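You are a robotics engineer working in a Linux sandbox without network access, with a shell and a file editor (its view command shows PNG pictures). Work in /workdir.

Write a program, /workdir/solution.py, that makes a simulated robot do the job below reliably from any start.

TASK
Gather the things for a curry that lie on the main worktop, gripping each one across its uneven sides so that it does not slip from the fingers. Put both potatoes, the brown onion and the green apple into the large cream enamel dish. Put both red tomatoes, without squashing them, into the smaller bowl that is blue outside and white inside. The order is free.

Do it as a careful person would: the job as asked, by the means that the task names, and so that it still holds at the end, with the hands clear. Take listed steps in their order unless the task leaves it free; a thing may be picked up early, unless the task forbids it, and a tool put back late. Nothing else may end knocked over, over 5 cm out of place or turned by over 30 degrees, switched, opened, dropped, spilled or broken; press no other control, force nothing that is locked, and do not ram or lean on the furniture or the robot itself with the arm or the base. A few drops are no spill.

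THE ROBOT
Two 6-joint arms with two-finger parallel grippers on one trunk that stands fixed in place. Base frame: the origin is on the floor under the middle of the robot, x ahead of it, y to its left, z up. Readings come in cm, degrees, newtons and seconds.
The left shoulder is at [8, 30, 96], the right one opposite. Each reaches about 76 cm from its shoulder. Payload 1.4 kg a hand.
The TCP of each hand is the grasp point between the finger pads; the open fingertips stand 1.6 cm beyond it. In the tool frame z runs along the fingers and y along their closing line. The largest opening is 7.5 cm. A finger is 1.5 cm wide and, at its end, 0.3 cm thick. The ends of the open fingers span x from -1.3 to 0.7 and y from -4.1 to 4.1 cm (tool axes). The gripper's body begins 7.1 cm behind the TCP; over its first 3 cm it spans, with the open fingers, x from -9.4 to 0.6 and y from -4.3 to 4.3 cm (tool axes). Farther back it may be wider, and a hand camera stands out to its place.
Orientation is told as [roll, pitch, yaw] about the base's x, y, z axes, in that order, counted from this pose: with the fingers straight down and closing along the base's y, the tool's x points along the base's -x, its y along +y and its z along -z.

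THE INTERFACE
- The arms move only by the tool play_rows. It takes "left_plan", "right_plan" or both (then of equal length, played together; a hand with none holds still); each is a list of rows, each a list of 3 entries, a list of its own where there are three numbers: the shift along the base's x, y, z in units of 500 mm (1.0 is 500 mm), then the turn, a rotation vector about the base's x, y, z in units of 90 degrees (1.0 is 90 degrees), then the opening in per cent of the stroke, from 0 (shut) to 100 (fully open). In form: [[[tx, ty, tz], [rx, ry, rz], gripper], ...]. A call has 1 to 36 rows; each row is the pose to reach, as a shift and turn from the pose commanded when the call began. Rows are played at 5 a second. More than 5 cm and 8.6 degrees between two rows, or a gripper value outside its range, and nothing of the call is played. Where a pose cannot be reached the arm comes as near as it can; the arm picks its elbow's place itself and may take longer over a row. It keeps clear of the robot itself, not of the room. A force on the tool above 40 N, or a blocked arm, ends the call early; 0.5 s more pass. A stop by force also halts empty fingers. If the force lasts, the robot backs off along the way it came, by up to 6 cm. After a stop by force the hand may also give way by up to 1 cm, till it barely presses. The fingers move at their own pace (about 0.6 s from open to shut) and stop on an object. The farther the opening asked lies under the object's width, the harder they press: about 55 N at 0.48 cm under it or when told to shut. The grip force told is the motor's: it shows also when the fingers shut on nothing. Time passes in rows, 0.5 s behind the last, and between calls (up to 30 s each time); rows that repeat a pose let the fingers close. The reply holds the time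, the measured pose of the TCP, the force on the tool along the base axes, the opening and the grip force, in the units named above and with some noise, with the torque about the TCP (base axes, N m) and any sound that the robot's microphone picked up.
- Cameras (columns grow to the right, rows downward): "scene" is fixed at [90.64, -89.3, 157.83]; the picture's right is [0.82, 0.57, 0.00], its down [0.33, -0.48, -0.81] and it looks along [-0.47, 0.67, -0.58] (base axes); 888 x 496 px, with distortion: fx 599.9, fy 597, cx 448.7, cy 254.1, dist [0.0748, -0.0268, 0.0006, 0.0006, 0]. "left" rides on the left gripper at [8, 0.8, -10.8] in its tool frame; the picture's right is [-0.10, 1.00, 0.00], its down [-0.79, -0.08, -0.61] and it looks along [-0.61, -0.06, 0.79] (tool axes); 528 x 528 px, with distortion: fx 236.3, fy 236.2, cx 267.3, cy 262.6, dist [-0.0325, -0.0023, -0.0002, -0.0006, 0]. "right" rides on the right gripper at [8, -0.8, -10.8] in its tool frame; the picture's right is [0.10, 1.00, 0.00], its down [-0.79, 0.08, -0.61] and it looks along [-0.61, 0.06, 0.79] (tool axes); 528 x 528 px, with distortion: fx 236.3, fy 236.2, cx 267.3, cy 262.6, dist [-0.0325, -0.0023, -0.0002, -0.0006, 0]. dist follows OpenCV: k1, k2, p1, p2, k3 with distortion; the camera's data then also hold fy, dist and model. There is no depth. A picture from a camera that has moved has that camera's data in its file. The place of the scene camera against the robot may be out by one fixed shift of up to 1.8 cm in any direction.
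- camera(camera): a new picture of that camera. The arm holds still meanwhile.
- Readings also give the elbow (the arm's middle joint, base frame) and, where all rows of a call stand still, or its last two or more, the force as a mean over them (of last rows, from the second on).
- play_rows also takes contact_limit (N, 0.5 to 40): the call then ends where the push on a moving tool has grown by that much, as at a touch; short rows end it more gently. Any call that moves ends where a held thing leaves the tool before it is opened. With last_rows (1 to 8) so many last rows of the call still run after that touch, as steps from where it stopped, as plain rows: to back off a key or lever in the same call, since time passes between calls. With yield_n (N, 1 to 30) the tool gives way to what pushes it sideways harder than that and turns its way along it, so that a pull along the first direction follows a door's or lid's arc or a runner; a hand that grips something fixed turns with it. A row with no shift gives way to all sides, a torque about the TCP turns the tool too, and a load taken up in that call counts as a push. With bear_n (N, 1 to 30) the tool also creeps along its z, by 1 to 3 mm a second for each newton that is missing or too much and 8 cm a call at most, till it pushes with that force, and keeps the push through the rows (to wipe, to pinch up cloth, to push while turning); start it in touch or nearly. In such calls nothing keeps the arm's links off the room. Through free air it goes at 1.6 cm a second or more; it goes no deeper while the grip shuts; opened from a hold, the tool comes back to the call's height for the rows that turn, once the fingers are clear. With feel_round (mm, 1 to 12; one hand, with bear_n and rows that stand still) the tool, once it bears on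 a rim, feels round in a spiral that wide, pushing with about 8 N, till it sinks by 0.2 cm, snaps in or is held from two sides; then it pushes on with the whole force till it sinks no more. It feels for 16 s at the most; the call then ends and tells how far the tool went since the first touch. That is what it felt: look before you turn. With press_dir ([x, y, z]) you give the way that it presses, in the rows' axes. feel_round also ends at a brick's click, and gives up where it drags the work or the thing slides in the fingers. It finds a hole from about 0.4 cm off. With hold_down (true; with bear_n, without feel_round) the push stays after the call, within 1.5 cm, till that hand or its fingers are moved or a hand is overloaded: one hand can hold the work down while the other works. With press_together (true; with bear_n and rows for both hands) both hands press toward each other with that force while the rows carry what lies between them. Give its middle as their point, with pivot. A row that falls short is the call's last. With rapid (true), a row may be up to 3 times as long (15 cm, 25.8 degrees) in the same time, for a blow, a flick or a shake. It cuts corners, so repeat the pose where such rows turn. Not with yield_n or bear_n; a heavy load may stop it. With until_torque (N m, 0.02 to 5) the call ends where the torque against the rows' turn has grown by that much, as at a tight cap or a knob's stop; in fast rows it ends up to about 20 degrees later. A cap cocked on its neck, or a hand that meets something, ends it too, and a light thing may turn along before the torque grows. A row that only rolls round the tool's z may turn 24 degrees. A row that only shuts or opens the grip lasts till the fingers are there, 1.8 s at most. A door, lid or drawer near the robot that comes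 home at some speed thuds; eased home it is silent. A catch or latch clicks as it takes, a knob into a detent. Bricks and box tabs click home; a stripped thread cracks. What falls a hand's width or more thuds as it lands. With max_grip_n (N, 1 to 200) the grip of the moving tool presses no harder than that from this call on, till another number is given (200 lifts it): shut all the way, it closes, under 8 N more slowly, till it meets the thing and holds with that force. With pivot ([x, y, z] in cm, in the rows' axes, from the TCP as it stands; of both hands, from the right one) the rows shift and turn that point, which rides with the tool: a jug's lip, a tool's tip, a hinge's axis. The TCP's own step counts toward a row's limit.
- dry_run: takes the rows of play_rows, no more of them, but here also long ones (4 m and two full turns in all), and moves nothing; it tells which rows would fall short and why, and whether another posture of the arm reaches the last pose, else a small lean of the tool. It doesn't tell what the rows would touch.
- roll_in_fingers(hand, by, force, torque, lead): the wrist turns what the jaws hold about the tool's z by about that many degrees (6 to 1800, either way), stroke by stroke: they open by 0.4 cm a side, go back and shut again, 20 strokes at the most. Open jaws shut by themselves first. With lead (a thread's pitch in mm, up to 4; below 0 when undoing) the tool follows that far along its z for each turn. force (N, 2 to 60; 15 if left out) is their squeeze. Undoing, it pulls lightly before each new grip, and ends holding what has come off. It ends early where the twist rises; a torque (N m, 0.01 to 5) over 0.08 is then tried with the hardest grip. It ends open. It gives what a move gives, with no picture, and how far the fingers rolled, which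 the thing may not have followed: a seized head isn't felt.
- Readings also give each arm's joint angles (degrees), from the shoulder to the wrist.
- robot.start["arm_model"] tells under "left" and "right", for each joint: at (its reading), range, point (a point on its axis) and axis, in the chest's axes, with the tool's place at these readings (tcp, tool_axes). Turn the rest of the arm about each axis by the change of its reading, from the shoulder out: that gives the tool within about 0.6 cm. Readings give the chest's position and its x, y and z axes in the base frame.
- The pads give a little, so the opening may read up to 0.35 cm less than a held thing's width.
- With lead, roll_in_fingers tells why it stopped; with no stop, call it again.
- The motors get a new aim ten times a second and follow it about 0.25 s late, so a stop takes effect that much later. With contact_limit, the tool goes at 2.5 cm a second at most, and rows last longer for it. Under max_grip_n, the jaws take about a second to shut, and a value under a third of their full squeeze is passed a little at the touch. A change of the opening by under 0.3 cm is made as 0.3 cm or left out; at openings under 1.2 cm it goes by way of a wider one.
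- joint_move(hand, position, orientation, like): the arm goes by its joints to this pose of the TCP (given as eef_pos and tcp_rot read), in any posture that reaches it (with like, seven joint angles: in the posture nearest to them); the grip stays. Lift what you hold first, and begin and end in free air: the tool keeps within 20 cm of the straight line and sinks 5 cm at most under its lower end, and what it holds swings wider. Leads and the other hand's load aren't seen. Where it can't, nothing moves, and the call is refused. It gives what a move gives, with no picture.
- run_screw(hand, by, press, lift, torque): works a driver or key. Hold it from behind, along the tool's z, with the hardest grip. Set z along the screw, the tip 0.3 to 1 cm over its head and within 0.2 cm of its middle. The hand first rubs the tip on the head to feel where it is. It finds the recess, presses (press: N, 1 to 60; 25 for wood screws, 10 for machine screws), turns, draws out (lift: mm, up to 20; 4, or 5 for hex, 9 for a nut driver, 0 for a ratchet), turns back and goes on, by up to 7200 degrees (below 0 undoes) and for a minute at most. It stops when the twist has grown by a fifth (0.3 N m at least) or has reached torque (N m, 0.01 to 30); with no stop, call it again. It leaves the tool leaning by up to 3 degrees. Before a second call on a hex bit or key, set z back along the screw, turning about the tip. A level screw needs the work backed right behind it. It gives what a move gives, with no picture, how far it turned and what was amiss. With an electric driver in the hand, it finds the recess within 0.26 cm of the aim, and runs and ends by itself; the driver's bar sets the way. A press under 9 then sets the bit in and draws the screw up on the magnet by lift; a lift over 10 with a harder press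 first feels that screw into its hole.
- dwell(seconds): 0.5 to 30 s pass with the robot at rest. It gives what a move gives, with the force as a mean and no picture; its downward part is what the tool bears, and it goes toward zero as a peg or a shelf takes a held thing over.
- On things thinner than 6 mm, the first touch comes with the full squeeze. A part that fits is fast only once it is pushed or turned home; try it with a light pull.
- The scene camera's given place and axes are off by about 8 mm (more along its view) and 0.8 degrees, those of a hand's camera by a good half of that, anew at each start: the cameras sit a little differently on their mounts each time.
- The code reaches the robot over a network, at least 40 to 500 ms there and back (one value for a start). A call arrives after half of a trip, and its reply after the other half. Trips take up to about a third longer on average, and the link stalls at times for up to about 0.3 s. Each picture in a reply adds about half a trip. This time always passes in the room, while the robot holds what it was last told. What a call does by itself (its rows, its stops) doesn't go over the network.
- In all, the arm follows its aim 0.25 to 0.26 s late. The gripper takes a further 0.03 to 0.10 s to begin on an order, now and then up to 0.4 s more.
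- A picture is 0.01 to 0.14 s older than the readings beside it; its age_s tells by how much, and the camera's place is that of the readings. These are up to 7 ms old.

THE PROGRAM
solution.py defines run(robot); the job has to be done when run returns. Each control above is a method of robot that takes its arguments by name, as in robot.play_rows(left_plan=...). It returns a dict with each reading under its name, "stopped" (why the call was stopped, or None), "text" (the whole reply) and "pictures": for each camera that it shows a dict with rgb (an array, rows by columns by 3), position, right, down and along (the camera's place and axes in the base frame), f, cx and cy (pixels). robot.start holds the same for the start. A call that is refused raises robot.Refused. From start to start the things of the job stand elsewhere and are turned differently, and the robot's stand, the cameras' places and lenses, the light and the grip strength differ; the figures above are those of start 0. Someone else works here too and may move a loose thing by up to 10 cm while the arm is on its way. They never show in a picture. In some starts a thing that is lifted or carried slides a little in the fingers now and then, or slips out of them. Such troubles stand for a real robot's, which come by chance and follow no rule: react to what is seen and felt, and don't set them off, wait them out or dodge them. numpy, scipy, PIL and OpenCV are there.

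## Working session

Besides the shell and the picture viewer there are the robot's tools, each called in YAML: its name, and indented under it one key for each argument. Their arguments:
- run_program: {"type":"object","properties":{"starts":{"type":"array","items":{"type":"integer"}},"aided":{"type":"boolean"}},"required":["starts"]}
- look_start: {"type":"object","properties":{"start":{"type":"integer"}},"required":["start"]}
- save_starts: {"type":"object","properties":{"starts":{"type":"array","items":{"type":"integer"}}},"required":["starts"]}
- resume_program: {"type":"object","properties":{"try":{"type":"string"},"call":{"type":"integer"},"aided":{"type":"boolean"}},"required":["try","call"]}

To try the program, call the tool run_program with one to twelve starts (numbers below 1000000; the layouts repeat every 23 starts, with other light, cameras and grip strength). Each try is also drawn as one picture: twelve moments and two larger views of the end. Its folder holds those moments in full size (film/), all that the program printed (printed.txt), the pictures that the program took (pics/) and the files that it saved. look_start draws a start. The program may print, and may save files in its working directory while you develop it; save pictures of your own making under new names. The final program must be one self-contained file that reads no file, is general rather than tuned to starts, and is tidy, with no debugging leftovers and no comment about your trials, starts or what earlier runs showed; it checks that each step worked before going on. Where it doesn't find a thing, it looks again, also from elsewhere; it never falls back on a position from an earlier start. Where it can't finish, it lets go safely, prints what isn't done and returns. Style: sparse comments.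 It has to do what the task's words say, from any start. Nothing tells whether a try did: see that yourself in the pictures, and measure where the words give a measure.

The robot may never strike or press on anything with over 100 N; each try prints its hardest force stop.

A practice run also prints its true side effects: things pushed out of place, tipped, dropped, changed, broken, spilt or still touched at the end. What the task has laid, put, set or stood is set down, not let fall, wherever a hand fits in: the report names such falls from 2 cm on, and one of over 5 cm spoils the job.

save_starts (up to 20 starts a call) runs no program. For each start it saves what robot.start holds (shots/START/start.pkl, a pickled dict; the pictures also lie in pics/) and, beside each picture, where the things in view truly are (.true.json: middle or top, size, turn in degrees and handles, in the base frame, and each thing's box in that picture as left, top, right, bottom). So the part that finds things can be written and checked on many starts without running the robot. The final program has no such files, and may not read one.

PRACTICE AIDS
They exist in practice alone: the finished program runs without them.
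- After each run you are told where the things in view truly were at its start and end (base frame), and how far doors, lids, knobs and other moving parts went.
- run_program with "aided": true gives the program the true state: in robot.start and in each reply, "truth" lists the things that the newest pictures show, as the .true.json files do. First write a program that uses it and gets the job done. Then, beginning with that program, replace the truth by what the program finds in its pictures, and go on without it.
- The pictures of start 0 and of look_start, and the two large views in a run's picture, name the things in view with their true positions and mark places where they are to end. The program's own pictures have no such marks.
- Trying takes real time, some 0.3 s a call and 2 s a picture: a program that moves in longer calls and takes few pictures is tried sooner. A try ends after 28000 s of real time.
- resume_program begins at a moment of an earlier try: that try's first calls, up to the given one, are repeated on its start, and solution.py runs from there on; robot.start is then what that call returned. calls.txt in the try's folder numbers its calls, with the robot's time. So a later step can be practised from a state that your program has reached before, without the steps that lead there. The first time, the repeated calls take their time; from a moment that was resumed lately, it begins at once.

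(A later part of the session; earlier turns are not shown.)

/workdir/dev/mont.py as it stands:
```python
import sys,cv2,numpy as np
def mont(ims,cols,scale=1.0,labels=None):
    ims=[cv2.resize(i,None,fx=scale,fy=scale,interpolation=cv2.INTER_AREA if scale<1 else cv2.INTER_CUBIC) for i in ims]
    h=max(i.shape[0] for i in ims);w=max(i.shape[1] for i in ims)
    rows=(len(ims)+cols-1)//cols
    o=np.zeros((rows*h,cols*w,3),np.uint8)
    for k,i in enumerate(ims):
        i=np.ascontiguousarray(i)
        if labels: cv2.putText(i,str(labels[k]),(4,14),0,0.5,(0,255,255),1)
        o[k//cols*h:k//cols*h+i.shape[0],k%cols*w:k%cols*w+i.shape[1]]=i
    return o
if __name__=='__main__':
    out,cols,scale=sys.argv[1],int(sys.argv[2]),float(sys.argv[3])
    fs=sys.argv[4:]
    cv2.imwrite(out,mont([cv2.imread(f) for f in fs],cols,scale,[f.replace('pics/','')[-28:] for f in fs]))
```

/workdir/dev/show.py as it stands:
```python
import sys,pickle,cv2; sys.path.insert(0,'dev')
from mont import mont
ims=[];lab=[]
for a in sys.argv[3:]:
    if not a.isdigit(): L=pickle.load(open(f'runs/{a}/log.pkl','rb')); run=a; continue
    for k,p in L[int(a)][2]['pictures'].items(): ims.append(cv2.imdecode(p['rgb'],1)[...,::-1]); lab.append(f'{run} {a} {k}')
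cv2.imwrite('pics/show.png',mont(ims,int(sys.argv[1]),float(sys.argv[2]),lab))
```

```bash
cd /workdir && grep -n SETBACK runs/008_start14/trace.txt | head -5; n=$(grep -n SETBACK runs/008_start14/trace.txt | head -1 | cut -d: -f1); sed -n "$((n-9)),$((n+22))p" runs/008_start14/trace.txt | grep -v scene | cut -c1-150; echo; n=$(grep -n SETBACK runs/008_start19/trace.txt | head -1 | cut -d: -f1); sed -n "$((n-7)),$((n+24))p" runs/008_start19/trace.txt | grep -v scene | cut -c1-150; grep -c SETBACK runs/008*/trace.txt
```

```text
126:109 SETBACK the right hand did not settle above the dish
151:127 SETBACK the right hand did not settle above the dish
176:145 SETBACK the right hand did not settle above the dish
232:189 SETBACK the right hand did not settle above the dish
257:207 SETBACK the right hand did not settle above the dish
103 look right ap[58.2 -1.6 93.1] po[ 60.6 -22.7  96.6]104 di[ 65.3 -21.1  97.5] bo[62.2 13.3 95.5] LOAD True [-0.25  0.    0.17]
PLAN right dish c15.8 tilt50 slope-36 q456 [33.  9. 58.] span50.0 h8.5 p[ 70.12 -16.52  96.06] load at [ 4.96  4.8  96.07]
104   t188 r n14 at [ 67.66 -15.63 103.09] w 6.64 17.7 F [-3.7, -1.8, -1.4] 
106 look right po[ 65.6 -17.4  92.7]169 po[ 66.3 -23.6  93. ]20 ap[58.4 -1.4 93.1] to[48.4  2.2 92.5] di[ 65.3 -21.1  97.5] LOAD True [-0.25  0.    0.
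PLAN right dish c5.8 tilt33 slope1 q456 [49. -2. -5.] span48.9 h8.5 p[ 60.93 -20.92  94.2 ] load at [-4.06  0.18 94.19]
107   t195 r n18 at [ 61.03 -20.97 102.91] w 6.64 18.2 F [-2.3, 0.2, -3.6] 
109 look right ap[58.3 -1.5 93.1] po[ 60.3 -21.3  96.4]100 di[ 65.3 -21.1  97.5] LOAD True [-0.25  0.    0.17]
109 SETBACK the right hand did not settle above the dish
PLAN right dish c9.0 tilt48 slope34 q456 [ 35.  -9. -57.] span50.1 h9.0 p[ 71.13 -23.42  95.02] load at [ 6.04 -2.57 95.04]
110   t201 r n15 at [ 69.51 -25.06 103.05] w 6.64 18.0 F [2.6, -0.2, 1.3] 
112 look right po[ 66.3 -23.3  92.8]22 di[ 65.3 -21.1  97.5] LOAD True [-0.24  0.    0.18]
PLAN right dish c10.1 tilt47 slope-30 q456 [36.  8. 51.] span50.1 h9.0 p[ 69.39 -16.93  94.99] load at [ 4.25  4.37 95.  ]
113   t210 r n28 at [ 67.68 -15.81 102.93] w 6.64 17.8 F [-1.5, -0.7, -1.9] 
115 look right po[ 65.6 -17.3  92.7]168 po[ 66.4 -23.4  92.8]23 di[ 65.3 -21.1  97.5] LOAD True [-0.25  0.    0.17]
PLAN right dish c7.9 tilt42 slope0 q456 [31. -6. -7.] span45.7 h8.0 p[ 61.38 -20.97  94.44] load at [-3.62  0.1  94.49]
116   t216 r n16 at [ 61.57 -21.03 102.39] w 6.64 18.0 F [6.1, 1.7, 0.8] 
118 look right po[ 60.2 -21.2  95.7]102 di[ 65.3 -21.1  97.5] LOAD True [-0.25  0.    0.17]
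PLAN right dish c9.0 tilt44 slope-23 q456 [45. 25. 62.] span49.7 h9.0 p[ 67.25 -26.51  94.64] load at [ 2.08 -5.18 94.66]
119   t223 r n17 at [ 65.92 -25.83 103.36] w 6.64 17.9 F [-4.0, 1.2, -2.3] 
121 look right to[48.4  2.2 92.5] po[ 63.8 -25.3  96.3]110 di[ 65.3 -21.1  97.5] LOAD True [-0.25  0.    0.17]
PLAN right dish c10.3 tilt34 slope13 q456 [ 48.   3. -20.] span48.4 h7.5 p[ 60.04 -17.93  95.11] load at [-4.97  3.14 95.1 ]
122   t230 r n20 at [ 60.13 -18.91 102.64] w 6.64 17.6 F [4.1, 0.2, -0.4] 
124 look right ap[58.2 -1.6 93.1] po[ 60.1 -20.4  96.3]96 di[ 65.3 -21.1  97.5] LOAD True [-0.26  0.    0.16]
PLAN right dish c13.2 tilt45 slope-26 q456 [42. 19. 58.] span49.9 h8.5 p[ 66.86 -15.54  95.17] load at [ 1.64  5.81 95.2 ]
125   t237 r n21 at [ 65.21 -14.95 103.14] w 6.64 17.6 F [-6.3, -1.2, -4.2] 

PLAN right dish c11.7 tilt56 slope-26 q456 [11.  6. 36.] span45.2 h7.5 p[ 67.9  -21.73  95.62] load at [-0.11 -6.08 96.24]
115   t191 r n4 at [ 58.29   2.88 101.95] w 7.05 17.7 F [-9.1, -5.1, -5.8] 
116   t194 r n12 at [ 66.57 -20.34 101.7 ] w 7.05 17.4 F [6.4, 1.6, 1.1] 
118 look right to[57.8 41.7 92.4] LOAD True [-0.45  0.   -0.56]
PLAN right dish c12.3 tilt56 slope-26 q456 [11.  6. 36.] span45.1 h8.0 p[ 67.92 -21.75  95.2 ] load at [-0.11 -6.08 95.83]
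119   t198 r n9 at [ 69.3  -22.04  98.54] w 7.05 17.8 F [-3.4, -1.1, 3.7] 
119 SETBACK the right arm stopped short (held back)
PLAN right dish c11.4 tilt53 slope-20 q456 [22. 14. 36.] span47.1 h7.0 p[ 68.06 -21.59  95.67] load at [ 0.07 -5.99 96.33]
119   t198 r n6 at [ 69.3  -22.04  98.54] w 7.05 17.8 F [-3.4, -1.1, 3.7] row 1 steps farther than a row can; nothing moved
119 SETBACK the right arm stopped short (row 1 steps farther than a row can; nothing moved)
PLAN right dish c11.4 tilt53 slope-20 q456 [22. 14. 36.] span47.1 h7.0 p[ 68.06 -21.59  95.67] load at [ 0.07 -5.99 96.33]
119   t198 r n6 at [ 69.3  -22.04  98.54] w 7.05 17.8 F [-3.4, -1.1, 3.7] row 1 steps farther than a row can; nothing moved
119 SETBACK the right arm stopped short (row 1 steps farther than a row can; nothing moved)
PLAN right worktop c0.3 tilt6 slope-2 q456 [75.  0. 19.] span48.4 h9.5 p[ 50.05 -26.29  92.65] load at [-0.3  -0.32 93.26]
119   t198 r n6 at [ 69.3  -22.04  98.54] w 7.05 17.8 F [-3.4, -1.1, 3.7] row 1 steps farther than a row can; nothing moved
119 SETBACK the right arm stopped short (row 1 steps farther than a row can; nothing moved)
PLAN right worktop c0.3 tilt20 slope-0 q456 [55.  1.  4.] span45.6 h9.5 p[ 49.6  -13.69  92.55] load at [-0.38 -0.11 93.23]
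119   t198 r n6 at [ 69.3  -22.04  98.54] w 7.05 17.8 F [-3.4, -1.1, 3.7] row 1 steps farther than a row can; nothing moved
119 SETBACK the right arm stopped short (row 1 steps farther than a row can; nothing moved)
PLAN right worktop c0.3 tilt6 slope-6 q456 [76. -1. 87.] span48.8 h9.5 p[ 52.44 -44.53  92.78] load at [-0.13  0.25 93.34]
119   t198 r n6 at [ 69.3  -22.04  98.54] w 7.05 17.8 F [-3.4, -1.1, 3.7] row 1 steps farther than a row can; nothing moved
119 SETBACK the right arm stopped short (row 1 steps farther than a row can; nothing moved)
PLAN right worktop c0.4 tilt44 slope0 q456 [34.  3.  3.] span49.1 h9.5 p[58.21  2.45 92.44] load at [ 0.11 -0.39 93.15]
119   t198 r n6 at [ 69.3  -22.04  98.54] w 7.05 17.8 F [-3.4, -1.1, 3.7] row 1 steps farther than a row can; nothing moved
119 SETBACK the right arm stopped short (row 1 steps farther than a row can; nothing moved)
119 SETBACK found no place for the apple
120   t204 r n3 at [ 69.64 -22.36  98.56] w 7.05 17.4 F [-6.8, -1.1, 0.7] 
121   t205 r n4 at [ 70.04 -22.68  98.2 ] w 7.05 17.4 F [-9.4, -1.9, 0.7] 
122   t206 r n4 at [ 70.34 -22.65  97.49] w 7.05 17.9 F [-3.3, 0.1, 0.6] 
123   t208 r n4 at [ 70.41 -22.57  97.06] w 7.05 17.2 F [-7.5, 0.2, 0.7] 
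124   t209 r n3 at [ 70.44 -22.6   97.  ] w 7.5 0.2 F [-8.2, 0.7, 0.0] 
runs/008_start12/trace.txt:0
runs/008_start13/trace.txt:0
runs/008_start14/trace.txt:16
runs/008_start15/trace.txt:0
runs/008_start16/trace.txt:0
runs/008_start17/trace.txt:0
runs/008_start18/trace.txt:0
runs/008_start19/trace.txt:8
```

```bash
cd /workdir && n=$(grep -n "held back" runs/008_start14/trace.txt | head -1 | cut -d: -f1); sed -n "$((n-7)),$((n+12))p" runs/008_start14/trace.txt | grep -v scene | cut -c1-150; grep SETBACK runs/008_start14/trace.txt | cut -c1-50 | tr '\n' ';'; ls runs/008_start19/film; python3 dev/show.py 2 0.8 008_start19 117 118 008_start14 $(sed -n "$((n-7)),$((n+40))p" runs/008_start14/trace.txt | grep look | cut -d' ' -f1 | head -4)
```

```text
319 look right po[ 61.2 -23.1  96.2]101 di[ 65.4 -21.7  97.5] LOAD True [-0.19  0.    0.19]
PLAN right dish c16.9 tilt44 slope-6 q456 [36. -3.  6.] span49.4 h9.0 p[ 67.3  -25.11  93.91] load at [ 2.15 -3.35 93.91]
320   t612 r n12 at [ 68.19 -24.7   96.79] w 6.78 21.2 F [-7.0, -0.5, 2.1] 
321   t613 r n4 at [ 68.54 -24.68  96.49] w 6.79 21.6 F [4.4, 1.2, 6.3] 
322 look right po[ 65.8 -17.8  92.5]167 po[ 67.2 -24.3  91.8]169 LOAD True [-0.63  0.   -0.12]
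323   t615 r n3 at [ 68.61 -24.58  96.73] w 7.5 0.1 F [3.1, 0.4, 1.1] out of reach
324   t617 r n7 at [ 67.23 -24.67  98.46] w 7.5 0.0 F [3.4, 0.4, -1.1] 
324 SETBACK the right arm stopped short (held back)
PLAN right apple c0.2 tilt32 slope-0 q456 [32. -1. -1.] span40.1 h9.0 p[ 48.96 -12.54  92.44] c[-0.57 -0.   -0.49]
PLAN right apple c0.2 tilt32 slope-0 q456 [32. -1. -1.] span40.1 h9.0 p[ 48.96 -12.54  92.44] c[-0.57 -0.   -0.49]
325   t620 r n6 at [ 65.86 -24.76  99.24] w 7.5 0.0 F [3.1, -0.2, -1.3] 
325 SETBACK the right arm stopped short (held back)
326   t622 r n6 at [ 64.55 -24.89 100.43] w 7.5 0.0 F [4.0, 0.0, -0.5] 
326 SETBACK the right arm stopped short (held back)
PLAN right apple c0.2 tilt30 slope0 q456 [35. -0. -1.] span40.8 h9.0 p[ 48.94 -12.54  92.36] c[-0.61 -0.   -0.56]
PLAN right apple c0.2 tilt30 slope0 q456 [35. -0. -1.] span40.8 h9.0 p[ 48.94 -12.54  92.36] c[-0.61 -0.   -0.56]
327   t625 r n5 at [ 63.19 -25.01 100.76] w 7.5 0.1 F [1.5, -0.6, -2.4] 
327 SETBACK the right arm stopped short (held back)
328   t627 r n6 at [ 61.82 -25.12 101.55] w 7.5 0.1 F [-0.1, 0.1, -1.9] 
328 SETBACK the right arm stopped short (held back)
109 SETBACK the right hand did not settle above th;127 SETBACK the right hand did not settle above th;145 SETBACK the right hand did not settle above th;189 SETBACK the right hand did not settle above th;207 SETBACK the right hand did not settle above th;225 SETBACK the right hand did not settle above th;324 SETBACK the right arm stopped short (held back;325 SETBACK the right arm stopped short (held back;326 SETBACK the right arm stopped short (held back;327 SETBACK the right arm stopped short (held back;328 SETBACK the right arm stopped short (held back;329 SETBACK the right arm stopped short (held back;330 SETBACK the right arm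 stopped short (held back;331 SETBACK the right arm stopped short (held back;332 SETBACK the right arm stopped short (held back;333 SETBACK the right arm stopped short (held back;00_0s.png
01_28s.png
02_43s.png
03_78s.png
04_95s.png
05_124s.png
06_149s.png
07_194s.png
08_219s.png
09_266s.png
10_299s.png
11_305s.png
```

View /workdir/pics/show.png

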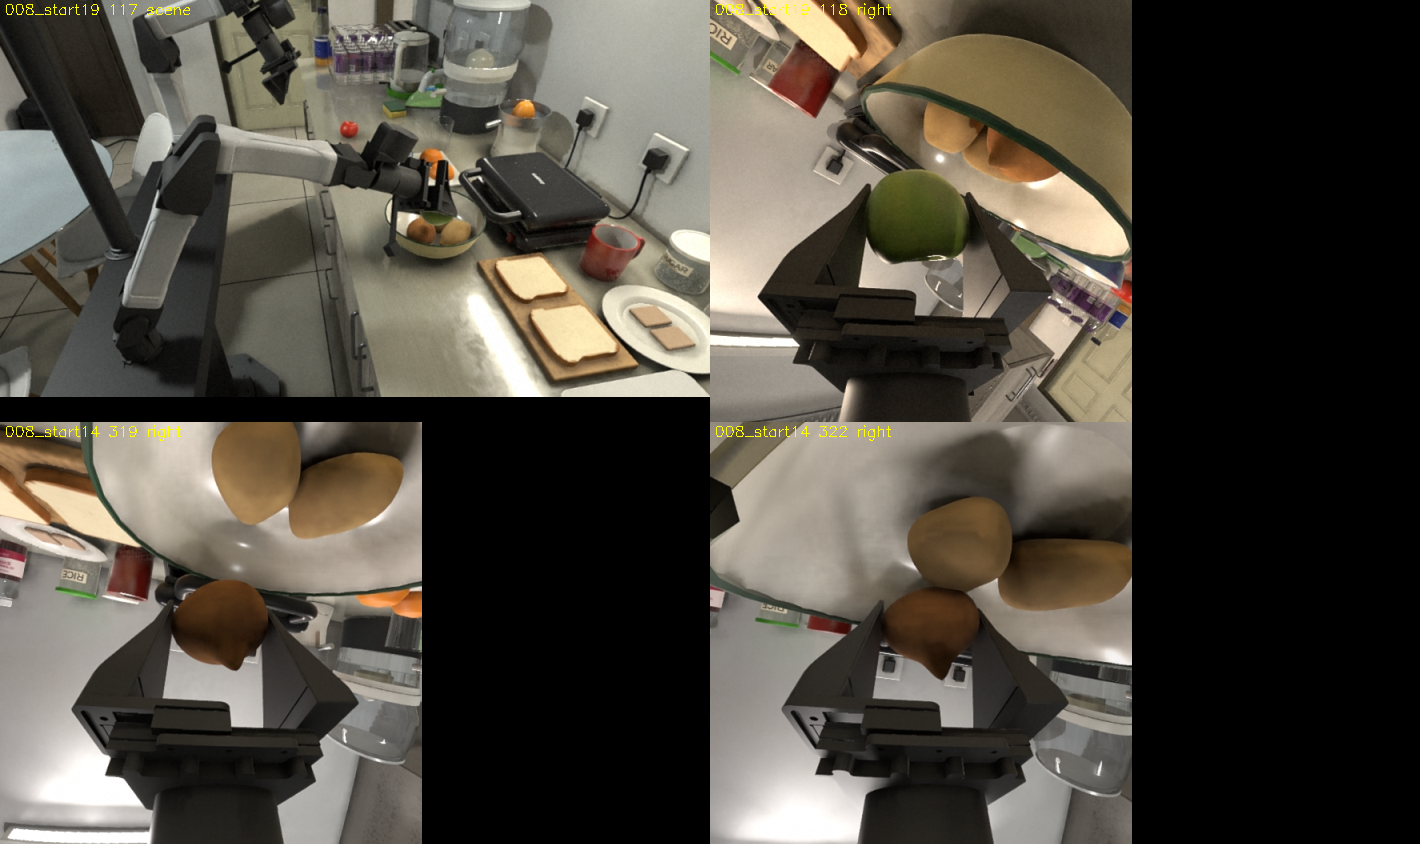

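```bash
cd /workdir && ls && ls parts dev runs && wc -l parts/*.py && cat parts/p1.py parts/p2.py
```

```text
dev
parts
pics
runs
shots
solution.py
start0
dev:
ba.py
base.py
build.sh
err.pkl
err.py
err2.py
exp1.py
exp2.py
exp_common.py
fing.py
fric.py
grip.py
lib.py
mont.py
moved.py
ov.py
rel.py
show.py
sub.py
t2.py
t_hand.py
t_plan.py
t_scene.py
tom.py
wrap.py

parts:
p1.py
p2.py
p3.py
p4.py
p5.py
p6.py
p7.py

runs:
003_start0
004_start12
004_start22
004_start3
004_start4
005_start0
006_start1
006_start2
006_start3
006_start4
006_start5
006_start6
006_start7
006_start9
007_start11
007_start4
007_start5
007_start8
008_start12
008_start13
008_start14
008_start15
008_start16
008_start17
008_start18
008_start19
   88 parts/p1.py
  140 parts/p2.py
  169 parts/p3.py
  234 parts/p4.py
  279 parts/p5.py
  167 parts/p6.py
  227 parts/p7.py
 1304 total
"""Put the potatoes, onion and apple into the enamel dish and the tomatoes into the blue bowl.

Lengths are in cm and angles in degrees, in the base frame unless said otherwise.
"""
import contextlib
import functools
import itertools

import cv2
import numpy as np
from scipy.ndimage import gaussian_filter1d, map_coordinates
from scipy.optimize import least_squares
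from scipy.spatial.transform import Rotation

WORKTOP = 90.0
SIDE = {"left": 1.0, "right": -1.0}
DOWN = np.diag([-1.0, 1.0, -1.0])
UP = np.array([0.0, 0.0, 1.0])

UPPER_ARM, FOREARM, WRIST_LINK, ELBOW_ZERO = 26.4, 25.22, 7.39, 13.76
WRIST_IN_TOOL = np.array([-4.37, 0.0, -16.65])


# ---------------------------------------------------------------- geometry

def rot(vector):
    return Rotation.from_rotvec(vector, degrees=True).as_matrix()


def about(axis, angle):
    return rot(np.multiply.outer(angle, np.eye(3)[axis]))


def turn_between(a, b):
    return Rotation.from_matrix(b @ a.T).as_rotvec(degrees=True)


def length(v):
    return np.linalg.norm(v, axis=-1)


def unit(v):
    return v / (length(v)[..., None] + 1e-12)


def arm_base(hand):
    return np.array([6.0, 30.0 * SIDE[hand], 96.0])


def bearing(hand, point):
    x, y, _ = point - arm_base(hand)
    return np.degrees(np.arctan2(y, x))


def tool_axes(heading, tilt, roll):
    """Fingers leaning by tilt from straight down toward heading, then rolled about themselves."""
    return about(2, heading) @ about(1, -np.asarray(tilt)) @ about(2, roll) @ DOWN


def joints_for(hand, p, axes):
    """Joint angles for one pose or many, and the distance from shoulder to wrist they need."""
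    w = p + axes @ WRIST_IN_TOOL - arm_base(hand)
    swing = np.degrees(np.arctan2(w[..., 1], w[..., 0]))
    local = about(2, -swing) @ axes
    lean = np.arctan2(local[..., 0, 2], -local[..., 2, 2])
    out = length(w[..., :2]) - 2 - WRIST_LINK * np.sin(lean)
    up = w[..., 2] + WRIST_LINK * np.cos(lean)
    span = np.hypot(out, up)
    bend = np.arccos(np.clip((span**2 - UPPER_ARM**2 - FOREARM**2) / (2 * UPPER_ARM * FOREARM), -1, 1))
    shoulder = np.arctan2(out, up) - np.arctan2(FOREARM * np.sin(bend), UPPER_ARM + FOREARM * np.cos(bend))
    elbow = bend + np.radians(ELBOW_ZERO)
    q = [np.radians(swing), shoulder, elbow, np.pi - lean - shoulder - elbow,
         np.arcsin(np.clip(local[..., 1, 2], -1, 1)), np.arctan2(-local[..., 1, 0], local[..., 1, 1])]
    return np.degrees(np.stack(q, -1)), span


def pose_for(hand, q):
    upper, fore, lean = np.radians([q[1], q[1] + q[2] - ELBOW_ZERO, 180 - q[1] - q[2] - q[3]])
    out = 2 + UPPER_ARM * np.sin(upper) + FOREARM * np.sin(fore) + WRIST_LINK * np.sin(lean)
    up = UPPER_ARM * np.cos(upper) + FOREARM * np.cos(fore) - WRIST_LINK * np.cos(lean)
    swing = about(2, q[0])
    axes = swing @ about(1, -np.degrees(lean)) @ about(0, q[4]) @ about(2, q[5]) @ DOWN
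    return arm_base(hand) + swing @ [out, 0, up] - axes @ WRIST_IN_TOOL, axes


def read_pose(reply, hand):
    axes = Rotation.from_euler("xyz", reply[hand + "_tcp_rot"], degrees=True).as_matrix() @ DOWN
    return np.array(reply[hand + "_eef_pos"], float), axes


# ---------------------------------------------------------------- pictures

# Outline of a finger as its camera sees it, in tool axes, with y counted from the pad.
FINGER_OUTLINE = np.array([[-4.38, 0.18, -2.78], [-0.56, -0.03, 1.41], [0.7, 0.03, 1.59], [0.65, 0.23, 1.74],
                           [0.64, 0.75, -1.14], [0.65, 2.39, -5.05], [0.64, 2.57, -6.13]])


def sample(image, uv):
    return map_coordinates(image, [uv[..., 1], uv[..., 0]], order=1, mode="nearest")


def steepest_fall(image, uv, normals, reach):
    """Along each normal, the place where the image falls most, and by how much."""
    line = uv[:, None] + np.arange(-reach, reach + 0.01, 0.2)[:, None] * normals[:, None]
    step = 1.2 * normals[:, None]
    fall = gaussian_filter1d(sample(image, line - step) - sample(image, line + step), 2, axis=1, mode="nearest")
    return line[np.arange(len(uv)), fall.argmax(1)], fall.max(1)


class View:
    """A picture together with the pose of its camera."""

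    def __init__(self, picture):
        self.rgb = np.asarray(picture["rgb"], np.float32)
        self.size = np.array(self.rgb.shape[1::-1])
        self.focal = np.array([picture["f"], picture.get("fy", picture["f"])])
        self.middle = np.array([picture["cx"], picture["cy"]])
        self.dist = np.array(picture.get("dist", np.zeros(5)), float)
        self.origin = np.array(picture["position"], float)
        self.axes = Rotation.from_matrix(np.stack([picture[k] for k in ("right", "down", "along")], 1)).as_matrix()
        self.free = np.ones(self.rgb.shape[:2], np.float32)

    def project(self, points):
        c = (points - self.origin) @ self.axes
        xy = c[..., :2] / np.maximum(c[..., 2:], 0.45 * length(c[..., :2])[..., None] + 1e-6)
        x, y = xy[..., 0], xy[..., 1]
        r2 = x * x + y * y
        k1, k2, p1, p2, k3 = self.dist
        radial = 1 + r2 * (k1 + r2 * (k2 + r2 * k3))
        bent = [x * radial + 2 * p1 * x * y + p2 * (r2 + 2 * x * x),
                y * radial + 2 * p2 * x * y + p1 * (r2 + 2 * y * y)]
        return np.stack(bent, -1) * self.focal + self.middle

    def rays(self, uv):
        flat = ((uv - self.middle) / self.focal).reshape(-1, 1, 2)
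        xy = cv2.undistortPoints(flat, np.eye(3), self.dist).reshape(-1, 2)
        return unit(np.c_[xy, np.ones(len(xy))]) @ self.axes.T

    def tangents(self, uv, normals):
        """Rays through outline points, and the outward normals of the planes that touch there."""
        rays = self.rays(uv)
        return rays, unit(np.cross(rays, self.rays(uv + normals[:, ::-1] * [1, -1])))

    def shows(self, uv):
        return ((uv > 3) & (uv < self.size - 4)).all(-1) & (sample(self.free, uv) > 0.5)

    def hide(self, points):
        hull = cv2.convexHull(self.project(points).round().astype(np.int32))
        cv2.fillConvexPoly(self.free, hull, 0)
        cv2.polylines(self.free, [hull], True, 0, 5)

    def chroma(self):
        logs = np.log(cv2.GaussianBlur(self.rgb, (0, 0), 1.0) + 4)
        return logs[..., 0] - logs[..., 1], logs[..., 1] - logs[..., 2]

    def worktop_colours(self):
        uv = self.project(np.array([[x, y, WORKTOP] for x in range(50, 70) for y in range(-55, 50)], float))
        colours = np.stack([sample(c, uv[self.shows(uv)]) for c in self.chroma()], 1)
        return colours[length(colours - [0.03, 0.11]) < 0.25]

    def balance(self, worktop_colour):
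        """Make the worktop grey, so that colours mean the same in any light."""
        self.rgb = self.rgb * np.exp([-worktop_colour[0], 0, worktop_colour[1]]).astype(np.float32)
        self.red, self.yellow = self.chroma()
        self.hue = np.degrees(np.arctan2(self.yellow, self.red))

    def mask(self, kind):
        red, hue = self.red, self.hue
        if kind == "tomato":
            found = (red > 0.4) & (hue > -10) & (hue < 35)
        elif kind == "apple":
            found = (self.yellow > 0.3) & (hue > 96) & (hue < 120)
        elif kind == "onion":
            found = (red > 0.28) & (red < 0.55) & (hue > 35) & (hue < 60)
        else:
            found = (red > 0.1) & (red < 0.28) & (hue > 40) & (hue < 74)
        return cv2.morphologyEx(found.astype(np.uint8), cv2.MORPH_OPEN, np.ones((5, 5), np.uint8))

    def outlines(self, kind, mask):
        """For each patch of the kind's colour, the sharp parts of its outline and their normals."""
        r, g, b = cv2.split(cv2.GaussianBlur(self.rgb, (0, 0), 0.8))
        strength = 2 * g - b - r if kind == "apple" else r - g
        for contour in cv2.findContours(mask, cv2.RETR_EXTERNAL, cv2.CHAIN_APPROX_NONE)[0]:
            if len(contour) < 30:
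                continue
            uv = contour[:, 0].astype(float)
            for reach in (3.0, 1.6):
                along = unit(gaussian_filter1d(uv, 2 + len(uv) / 150, axis=0, order=1, mode="wrap"))
                normals = along[:, ::-1] * [-1, 1]
                uv, fall = steepest_fall(strength, gaussian_filter1d(uv, 1, axis=0, mode="wrap"), normals, reach)
            good = (fall > 0.4 * sample(strength, uv - 3 * normals)) & self.shows(uv)
            if good.sum() >= 20:
                yield uv[good], normals[good]


def calibrate_mount(views, p, axes, opening):
    """Pose of a hand's camera in tool axes, from the outline of the open fingers; p, axes go with the last view."""
    view = views[-1]
    origin, facing = axes.T @ (view.origin - p), axes.T @ view.axes
    dark = -np.mean([np.log(v.rgb.max(2) + 12) for v in views], 0)
    counts = (10, 3, 1, 5, 10, 3)
    at = np.concatenate([i + (np.arange(n) + 0.5) / n for i, n in enumerate(counts)])

    def fingers(ahead):
        def finger(s):
            return np.stack([np.interp(s, np.arange(7), c) for c in (FINGER_OUTLINE + [0, opening / 2, 0]).T], 1)
        return np.r_[finger(at + ahead), finger(at - ahead) * [1, -1, 1]]

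    points, next_points = fingers(0), fingers(0.01)

    def outline(error):
        view.origin, view.axes = origin + error[:3], rot(error[3:]) @ facing
        uv = view.project(points)
        return uv, unit(view.project(next_points) - uv)[:, ::-1] * [1, -1]

    _, normals = outline(np.zeros(6))
    shifts = np.array(list(itertools.product(np.arange(-2, 2.1, 0.2), repeat=3)))
    uv = view.project(points - shifts[:, None])
    soft = cv2.GaussianBlur(dark, (0, 0), 2)
    contrast = np.minimum(sample(soft, uv - 3 * normals) - sample(soft, uv + 3 * normals), 0.6).mean(1)
    error = np.r_[shifts[contrast.argmax()], 0, 0, 0]
    for reach in (6, 4, 2):
        uv, normals = outline(error)
        edge, fall = steepest_fall(-np.exp(-dark), uv, normals, reach)
        error = least_squares(lambda e: np.r_[((outline(e)[0] - edge) * normals).sum(1) * (fall > 8), e[3:]],
                              error, loss="soft_l1", f_scale=0.5).x
    outline(error)
    return view.origin, view.axes
```

```bash
cd /workdir && cat parts/p3.py parts/p4.py
```

```text
# ---------------------------------------------------------------- finding things

# Half length, width and height, and the height of the middle over what it lies on.
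PRODUCE = {"potato": ((3.99, 2.85, 2.12), 1.95), "onion": ((3.27, 3.27, 2.6), 2.4),
           "apple": ((3.46, 3.46, 3.17), 3.1), "tomato": ((3.08, 3.08, 2.58), 2.4)}
# Wall from the middle of the bottom to the rim, as (radius, height).
VESSELS = {"dish": np.array([[0, 0.4], [5.6, 0.4], [8.0, 1.9], [9.75, 4.35], [10.84, 7.5]]),
           "bowl": np.array([[0, 0.4], [3.1, 0.4], [5.15, 1.55], [6.4, 3.45], [7.2, 5.5]])}
HALF_WALL = 0.18


def extent(kind, normals):
    """How far a piece of produce reaches from its middle along normals given in its own axes."""
    return length(normals * PRODUCE[kind][0])


class Sighting:
    """Offset of a thing from the camera, then its yaw (produce) or the lean of its rim (vessels)."""

    def __init__(self, kind, values, spread, coverage, sure):
        self.kind, self.values, self.spread, self.coverage, self.sure = kind, values, spread, coverage, sure


def coverage_of(normals, offset):
    """Share of the directions round the line of sight in which the outline was seen."""
    across = unit(np.cross(offset, normals[0]))
    angles = np.arctan2(normals @ across, normals @ np.cross(across, unit(offset)))
    return len(np.unique(np.floor(angles / np.pi * 9) % 18)) / 18


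def consensus(normals, extents, tolerance, plausible):
    """Offset that the most tangent planes agree on, and which row of extents it used."""
    rng = np.random.default_rng(0)
    picks = rng.integers(len(normals), size=(500, 3))
    rows = rng.integers(len(extents), size=500)
    offsets = np.linalg.solve(normals[picks] + 1e-9 * np.eye(3), -extents[rows[:, None], picks][..., None])[..., 0]
    misses = (offsets @ normals.T + extents[rows]) / tolerance
    scores = np.maximum(1 - misses**2, 0).sum(1) * plausible(offsets)
    best = scores.argmax()
    return (offsets[best], rows[best]) if scores[best] >= 8 else (None, None)


def refine(misses, values, slack, tolerance):
    """Robust fit near values; gives the values, the inliers and their mean information."""
    fit = least_squares(lambda v: np.r_[misses(v) / tolerance, 0.5 * (v - values) / slack],
                        values, loss="cauchy", f_scale=0.7, x_scale=slack, max_nfev=25)
    inliers = np.abs(misses(fit.x)) < 1.3 * tolerance
    slopes = np.stack([(misses(fit.x + step) - misses(fit.x))[inliers] for step in np.eye(len(values)) * 1e-3], 1) * 1e3
    return fit.x, inliers, slopes.T @ slopes / max(1, inliers.sum())


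def fit_produce(view, kind, rays, normals, plausible, attitude=np.eye(3), yaws=None):
    """Fit one piece to an outline; gives the sighting and the outline points it accounts for."""
    if yaws is None:
        yaws = np.arange(0.0, 180, 12) if kind == "potato" else np.zeros(1)
    sight = unit(rays.mean(0))
    offset, row = consensus(normals, extent(kind, normals @ about(2, yaws) @ attitude), 0.25,
                            lambda c: plausible(c) & (unit(c) @ sight > 0.8))
    if offset is None:
        return None, None
    near = length(np.cross(rays, offset)) < extent(kind, normals @ about(2, yaws[row]) @ attitude) + 0.8
    pixel = length(offset) / view.focal[0]
    slack = np.array([20, 20, 20, 25.0])

    def misses(v):
        return normals[near] @ v[:3] + extent(kind, normals[near] @ about(2, v[3]) @ attitude)

    values, inliers, information = refine(misses, np.r_[offset, yaws[row]], slack, 0.16 + 0.4 * pixel)
    if inliers.sum() < 12:
        return None, None
    offset = values[:3]
    coverage = min(coverage_of(normals[near][inliers], offset), inliers.sum() * pixel / 14)
    if coverage < 0.3 or not plausible(offset):
        return None, None
    spread = np.linalg.inv(information * 7 * coverage / (0.1**2 + (0.4 * pixel)**2) + np.diag(slack**-2))
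    spread[:3, :3] += np.outer(offset, offset) * (0.015**2 + (0.1 * pixel)**2) + 0.07**2 * np.eye(3)
    used = length(np.cross(rays, offset)) < PRODUCE[kind][0][1]
    used[np.flatnonzero(near)[inliers]] = True
    return Sighting(kind, values, spread, coverage, coverage >= 0.5), used


def find_produce(view, kind, plausible, **shape):
    mask = view.mask(kind)
    found = []
    for uv, normals in view.outlines(kind, mask):
        rays, planes = view.tangents(uv, normals)
        here = []
        while len(rays) >= 20 and len(here) < 2:
            sighting, used = fit_produce(view, kind, rays, planes, plausible, **shape)
            if sighting is None:
                break
            here.append(sighting)
            rays, planes = rays[~used], planes[~used]
        for sighting in here:
            rays = rays[length(np.cross(rays, sighting.values[:3])) > PRODUCE[kind][0][0] + 0.8]
        for sighting in here:
            sighting.sure &= len(rays) < 0.3 * len(uv)
        found += here
    return found


def ring(radius, count):
    angles = np.linspace(0, 2 * np.pi, count, endpoint=False)
    return radius * np.c_[np.cos(angles), np.sin(angles), np.zeros(count)]


def skin(kind):
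    ball = np.concatenate([ring(np.cos(a), 12) + np.sin(a) * UP for a in np.radians(np.arange(-80, 81, 20))])
    return ball * PRODUCE[kind][0]


def search_rim(view, kind):
    """Middle of the best ring of rim colour round a white inside, anywhere on the worktop."""
    radius, height = VESSELS[kind][-1]
    middles = np.array([[x, y, WORKTOP + height] for x in np.arange(44, 86, 0.6) for y in np.arange(-60, 55, 0.6)])
    middles = middles[view.shows(view.project(middles))]
    if not len(middles):
        return None
    r, _, b = cv2.split(np.log(cv2.GaussianBlur(view.rgb, (0, 0), 0.6) + 8))
    kernel = np.ones((5, 5), np.uint8)
    on, inside = (view.project(middles[:, None] + ring(size, 28)) for size in (radius, radius - 1.5))
    white = np.where(np.hypot(view.red, view.yellow) < 0.18, r, 0)
    if kind == "dish":
        line = sample(cv2.dilate(cv2.morphologyEx(r, cv2.MORPH_BLACKHAT, np.ones((9, 9), np.uint8)), kernel), on)
    else:
        line = 2.5 * (sample(cv2.dilate(b - r, kernel), on) - sample(b - r, inside) - 0.03)
    evidence = np.minimum(line, sample(white, inside) - sample(cv2.erode(r, kernel), on))
    scores = (np.clip(evidence / 0.3, 0, 1) * view.shows(on)).mean(1)
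    return middles[scores.argmax()] if scores.max() > 0.5 else None


def fit_rim(view, kind, middle, doubt):
    """Fit the edge between a vessel's white inside and its dark rim, near the given middle."""
    radius = VESSELS[kind][-1, 0]
    values, slack = np.r_[middle - view.origin, 0, 0], np.array([5, 5, 5, 0.05, 0.05])
    pixel = length(values[:3]) / view.focal[0]
    tolerance = 0.08 + 0.5 * pixel
    produce = ((view.red > 0.12) | (view.yellow > 0.5)).astype(np.float32)
    for stage, reach in enumerate((doubt, 0.5, 0.25)):
        circle = ring(radius - HALF_WALL, 90)
        circle[:, 2] = -circle[:, :2] @ values[3:]
        uv = view.project(view.origin + values[:3] + circle)
        normals = unit(np.roll(uv, -1, 0) - np.roll(uv, 1, 0))[:, ::-1] * [-1, 1]
        edge, fall = steepest_fall(view.rgb[..., 0], uv, normals, 1.5 + reach / pixel)
        open_to_view = view.shows(uv) & (sample(produce, uv - 3 * normals) < 0.5)
        good = open_to_view & view.shows(edge) & (fall > 15) & (sample(produce, edge + 1.5 * normals) < 0.5)
        if good.sum() < 22:
            return None
        planes = view.tangents(edge[good], normals[good])[1]

        def misses(v):
            return planes @ v[:3] + radius * length(np.cross(planes, unit(np.r_[v[3:], 1]))) - HALF_WALL

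        if stage == 0:
            offset, _ = consensus(planes, misses(np.zeros(5))[None], 2 * tolerance,
                                  lambda c: length(c - values[:3]) < 1.5 * doubt + 0.03 * length(values[:3]))
            if offset is None:
                return None
            values[:3] = offset
        values, inliers, information = refine(misses, values, slack, tolerance)
    coverage = inliers.sum() / 90
    if coverage < 0.25 or inliers.sum() < 0.55 * open_to_view.sum():
        return None
    spread = np.linalg.inv(information * 12 * coverage / (0.06**2 + (0.5 * pixel)**2) + np.diag(slack**-2))
    spread[:3, :3] += np.outer(values[:3], values[:3]) * (0.005**2 + (0.4 * pixel / radius)**2) + 0.07**2 * np.eye(3)
    spread[3:, 3:] += 0.005**2 * np.eye(2)
    return Sighting(kind, values, spread, coverage, coverage >= 0.55)


# ---------------------------------------------------------------- what is where

class Belief:
    """One Kalman filter over the errors of arms and cameras and the places of all things."""

    def __init__(self):
        self.mean, self.cov = np.zeros(0), np.zeros((0, 0))

    def add(self, mean, cov):
        count = len(mean)
        slots = len(self.mean) + np.arange(count)
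        self.mean, self.cov = np.pad(self.mean, (0, count)), np.pad(self.cov, (0, count))
        self.reset(slots, mean, cov)
        return slots

    def reset(self, slots, mean, cov):
        self.fade(slots, 0.0, cov)
        self.mean[slots] = mean

    def fade(self, slots, keep, noise):
        self.mean[slots] *= keep
        self.cov[slots] *= keep
        self.cov[:, slots] *= keep
        self.cov[np.ix_(slots, slots)] += noise

    def surprise(self, miss, slopes, spread):
        return miss @ np.linalg.solve(slopes @ self.cov @ slopes.T + spread, miss)

    def update(self, miss, slopes, spread):
        gain = self.cov @ slopes.T @ np.linalg.inv(slopes @ self.cov @ slopes.T + spread)
        self.mean = self.mean + gain @ miss
        rest = np.eye(len(self.mean)) - gain @ slopes
        self.cov = rest @ self.cov @ rest.T + gain @ spread @ gain.T


def variances(*deviations):
    return np.diag(np.square(deviations, dtype=float))


class Thing:
    """Produce (place: its middle) or a vessel (place: the middle of its rim)."""

    def __init__(self, belief, kind, goal=None):
        self.belief, self.kind, self.goal = belief, kind, goal
        self.slots = belief.add(np.zeros(4), np.eye(4))
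        self.known = self.seen = self.held = False
        self.tries = 0

    @property
    def place(self):
        return self.belief.mean[self.slots[:3]]

    @property
    def attitude(self):
        return about(2, self.belief.mean[self.slots[3]])

    def expect(self, place, yaw, doubt, height_doubt):
        self.belief.reset(self.slots, np.r_[place, yaw], variances(doubt, doubt, height_doubt, 60))
        self.known, self.seen = True, False

    def unsettle(self):
        self.belief.fade(self.slots, 1.0, variances(1.0, 1.0, 0.3, 20))
        self.seen = False

    def surrounds(self, point):
        return self.known and length((point - self.place)[:2]) < VESSELS[self.kind][-1, 0] - 1.5

    @property
    def done(self):
        return self.known and not self.held and self.goal.surrounds(self.place)


class Spot:
    """A place on the worktop where something was seen lying, so that a thing can be set down there."""
    kind = "worktop"

    def __init__(self, place):
        self.place = place


class SceneCamera:
    name, load = "scene", None

    def __init__(self, belief, picture):
        self.belief = belief
        self.slots = belief.add(np.zeros(6), variances(1.3, 1.3, 1.3, 0.8, 0.8, 0.8))
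        self.given = View(picture)
        self.white = np.median(self.given.worktop_colours(), 0)

    def camera_pose(self, error):
        return self.given.origin + error[:3], rot(error[3:]) @ self.given.axes

    def view(self, picture):
        view = View(picture)
        view.balance(self.white)
        return view


class World:
    def __init__(self, belief):
        self.belief = belief
        self.dish, self.bowl = self.vessels = [Thing(belief, "dish"), Thing(belief, "bowl")]
        self.produce = [Thing(belief, kind, self.dish) for kind in ("potato", "potato", "onion", "apple")]
        self.produce += [Thing(belief, "tomato", self.bowl) for _ in range(2)]

    def obstacles(self, but=None):
        return [t for t in self.vessels + self.produce if t.known and not t.held and t is not but]

    def contents(self, vessel):
        return [t for t in self.obstacles(vessel) if vessel.surrounds(t.place)]

    def missing(self):
        return [t for t in self.vessels + self.produce if not t.known]

    def observe(self, camera, view):
        """Work a picture into the belief and give the things that it showed."""
        for thing in self.obstacles():
            drift = 0.03 if thing in self.vessels else 0.08
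            self.belief.fade(thing.slots, 1.0, variances(drift, drift, 0, 2))
        slopes = self.aim(camera, view)
        doubt = np.sqrt(np.diag(slopes @ self.belief.cov @ slopes.T))
        sightings = [s for kind in PRODUCE for s in find_produce(view, kind, self.lying(kind, view.origin, doubt))]
        shown = self.absorb(camera, view, sightings, [t for t in self.produce if not t.held])
        for vessel in self.vessels:
            slopes = self.aim(camera, view)
            if view.origin[2] > WORKTOP + VESSELS[vessel.kind][-1, 1] + 3:
                shown += self.observe_vessel(camera, view, vessel, np.sqrt(np.diag(slopes @ self.belief.cov @ slopes.T)))
        self.aim(camera, view)
        return shown

    def observe_vessel(self, camera, view, vessel, doubt):
        sighting = None
        if vessel.known:
            offset = vessel.place - view.origin
            if -unit(offset)[2] < 0.22:
                return []
            sighting = fit_rim(view, vessel.kind, vessel.place, min(3, 0.9 + 2 * doubt[3:].max() * length(offset)))
        if not (sighting and sighting.sure) and view.origin[2] > WORKTOP + 22:
            middle = search_rim(view, vessel.kind)
            elsewhere = None if middle is None else fit_rim(view, vessel.kind, middle, 1.0)
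            sighting = elsewhere if elsewhere and elsewhere.sure else sighting
        return self.absorb(camera, view, [sighting], [vessel]) if sighting else []

    def pose_slopes(self, camera):
        """The camera's pose, and how it shifts and turns (radians) with each entry of the belief."""
        error = self.belief.mean[camera.slots]
        origin, axes = camera.camera_pose(error)
        slopes = np.zeros((6, len(self.belief.mean)))
        for slot, step in zip(camera.slots, np.eye(len(error)) * 0.01):
            moved, turned = camera.camera_pose(error + step)
            slopes[:, slot] = np.r_[moved - origin, np.radians(turn_between(axes, turned))] * 100
        return origin, axes, slopes

    def aim(self, camera, view):
        view.origin, view.axes, slopes = self.pose_slopes(camera)
        return slopes

    def lying(self, kind, origin, doubt):
        """Test for offsets from the camera at which such a piece can lie, on the worktop or in a vessel."""
        def plausible(offsets):
            places = origin + offsets
            above = places[..., 2] - WORKTOP - PRODUCE[kind][1]
            allowed = 0.8 + 3 * doubt[2] + 3 * doubt[3:5].max() * length(offsets) + 0.09 * np.abs(offsets[..., 2])
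            heap = sum(5.0 * (length((places - v.place)[..., :2]) < VESSELS[v.kind][-1, 0])
                       for v in self.vessels if v.known)
            within = (np.abs(places[..., 0] - 61) < 25) & (np.abs(places[..., 1]) < 80)
            return within & (above > -allowed) & (above < allowed + heap)
        return plausible

    def compare(self, view, pose, sighting, thing):
        origin, axes, pose_slopes = pose
        back = view.axes @ axes.T
        slopes = np.zeros((len(sighting.values), len(self.belief.mean)))
        slopes[:3] = np.cross(thing.place - origin, pose_slopes[3:].T).T - pose_slopes[:3]
        slopes[np.arange(3), thing.slots[:3]] = 1
        spread = sighting.spread
        if thing in self.vessels:
            slopes[3:] = np.cross(UP, pose_slopes[3:].T).T[:2]
            rest = sighting.values[3:] - (back @ UP)[:2]
        else:
            slopes[3, thing.slots[3]] = 1
            rest = (sighting.values[3] - self.belief.mean[thing.slots[3]] + 90) % 180 - 90
            # Seen from low down, a potato looks the same when mirrored about the line of sight.
            if thing.kind != "potato" or (abs(rest) > 20 and -unit(sighting.values[:3])[2] < 0.5):
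                rest, slopes[3] = 0.0, 0.0
                spread = spread + variances(0, 0, 0, 1000)
            if any(v.surrounds(thing.place) for v in self.vessels):
                spread = 6 * spread + variances(0.2, 0.2, 0.2, 15)
        return np.r_[sighting.values[:3] - back @ (thing.place - origin), rest], slopes, spread

    def absorb(self, camera, view, sightings, things):
        """Match sightings to things where they are expected; clear ones left over are things found anew."""
        shown = []
        while sightings:
            pose = self.pose_slopes(camera)
            pairs = [(s, t) for s in sightings for t in things if t.kind == s.kind and t not in shown]
            rated = [(self.belief.surprise(*self.compare(view, pose, s, t)), s, t) for s, t in pairs if t.known]
            rated = [(surprise - 15 * s.coverage, s, t) for surprise, s, t in rated if surprise < 25]
            if rated:
                _, sighting, thing = min(rated, key=lambda r: r[0])
            else:
                sighting = max(sightings, key=lambda s: s.coverage)
                thing = self.relocate(view, pose, sighting, [t for s, t in pairs if s is sighting], shown)
            sightings.remove(sighting)
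            if thing:
                self.belief.update(*self.compare(view, pose, sighting, thing))
                thing.seen = True
                shown.append(thing)
        return shown

    def relocate(self, view, pose, sighting, candidates, shown):
        if not (sighting.sure and candidates):
            return None
        origin, axes, _ = pose
        offset = axes @ view.axes.T @ sighting.values[:3]
        is_vessel = sighting.kind in VESSELS
        height = WORKTOP + (VESSELS[sighting.kind][-1, 1] if is_vessel else PRODUCE[sighting.kind][1])
        place = origin + offset
        place += sighting.spread[:3, 2] / (sighting.spread[2, 2] + 0.5) * (height - place[2])
        if any(length(t.place - place) < 3.5 for t in shown):
            return None
        thing = min(candidates, key=lambda t: length(t.place - place) if t.known else 4.0)
        if thing.known and length(thing.place - place) > 16:
            return None
        if is_vessel:
            for content in self.contents(thing):
                content.expect(content.place + (place - thing.place) * [1, 1, 0], 0, 2.5, 0.5)
        if not is_vessel and any(v.surrounds(place) for v in self.vessels):
            thing.expect(np.r_[place[:2], height + 1.2], sighting.values[3], 10, 1.2)
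        else:
            thing.expect(np.r_[place[:2], height], sighting.values[3], 10, 0.08)
        return thing
```

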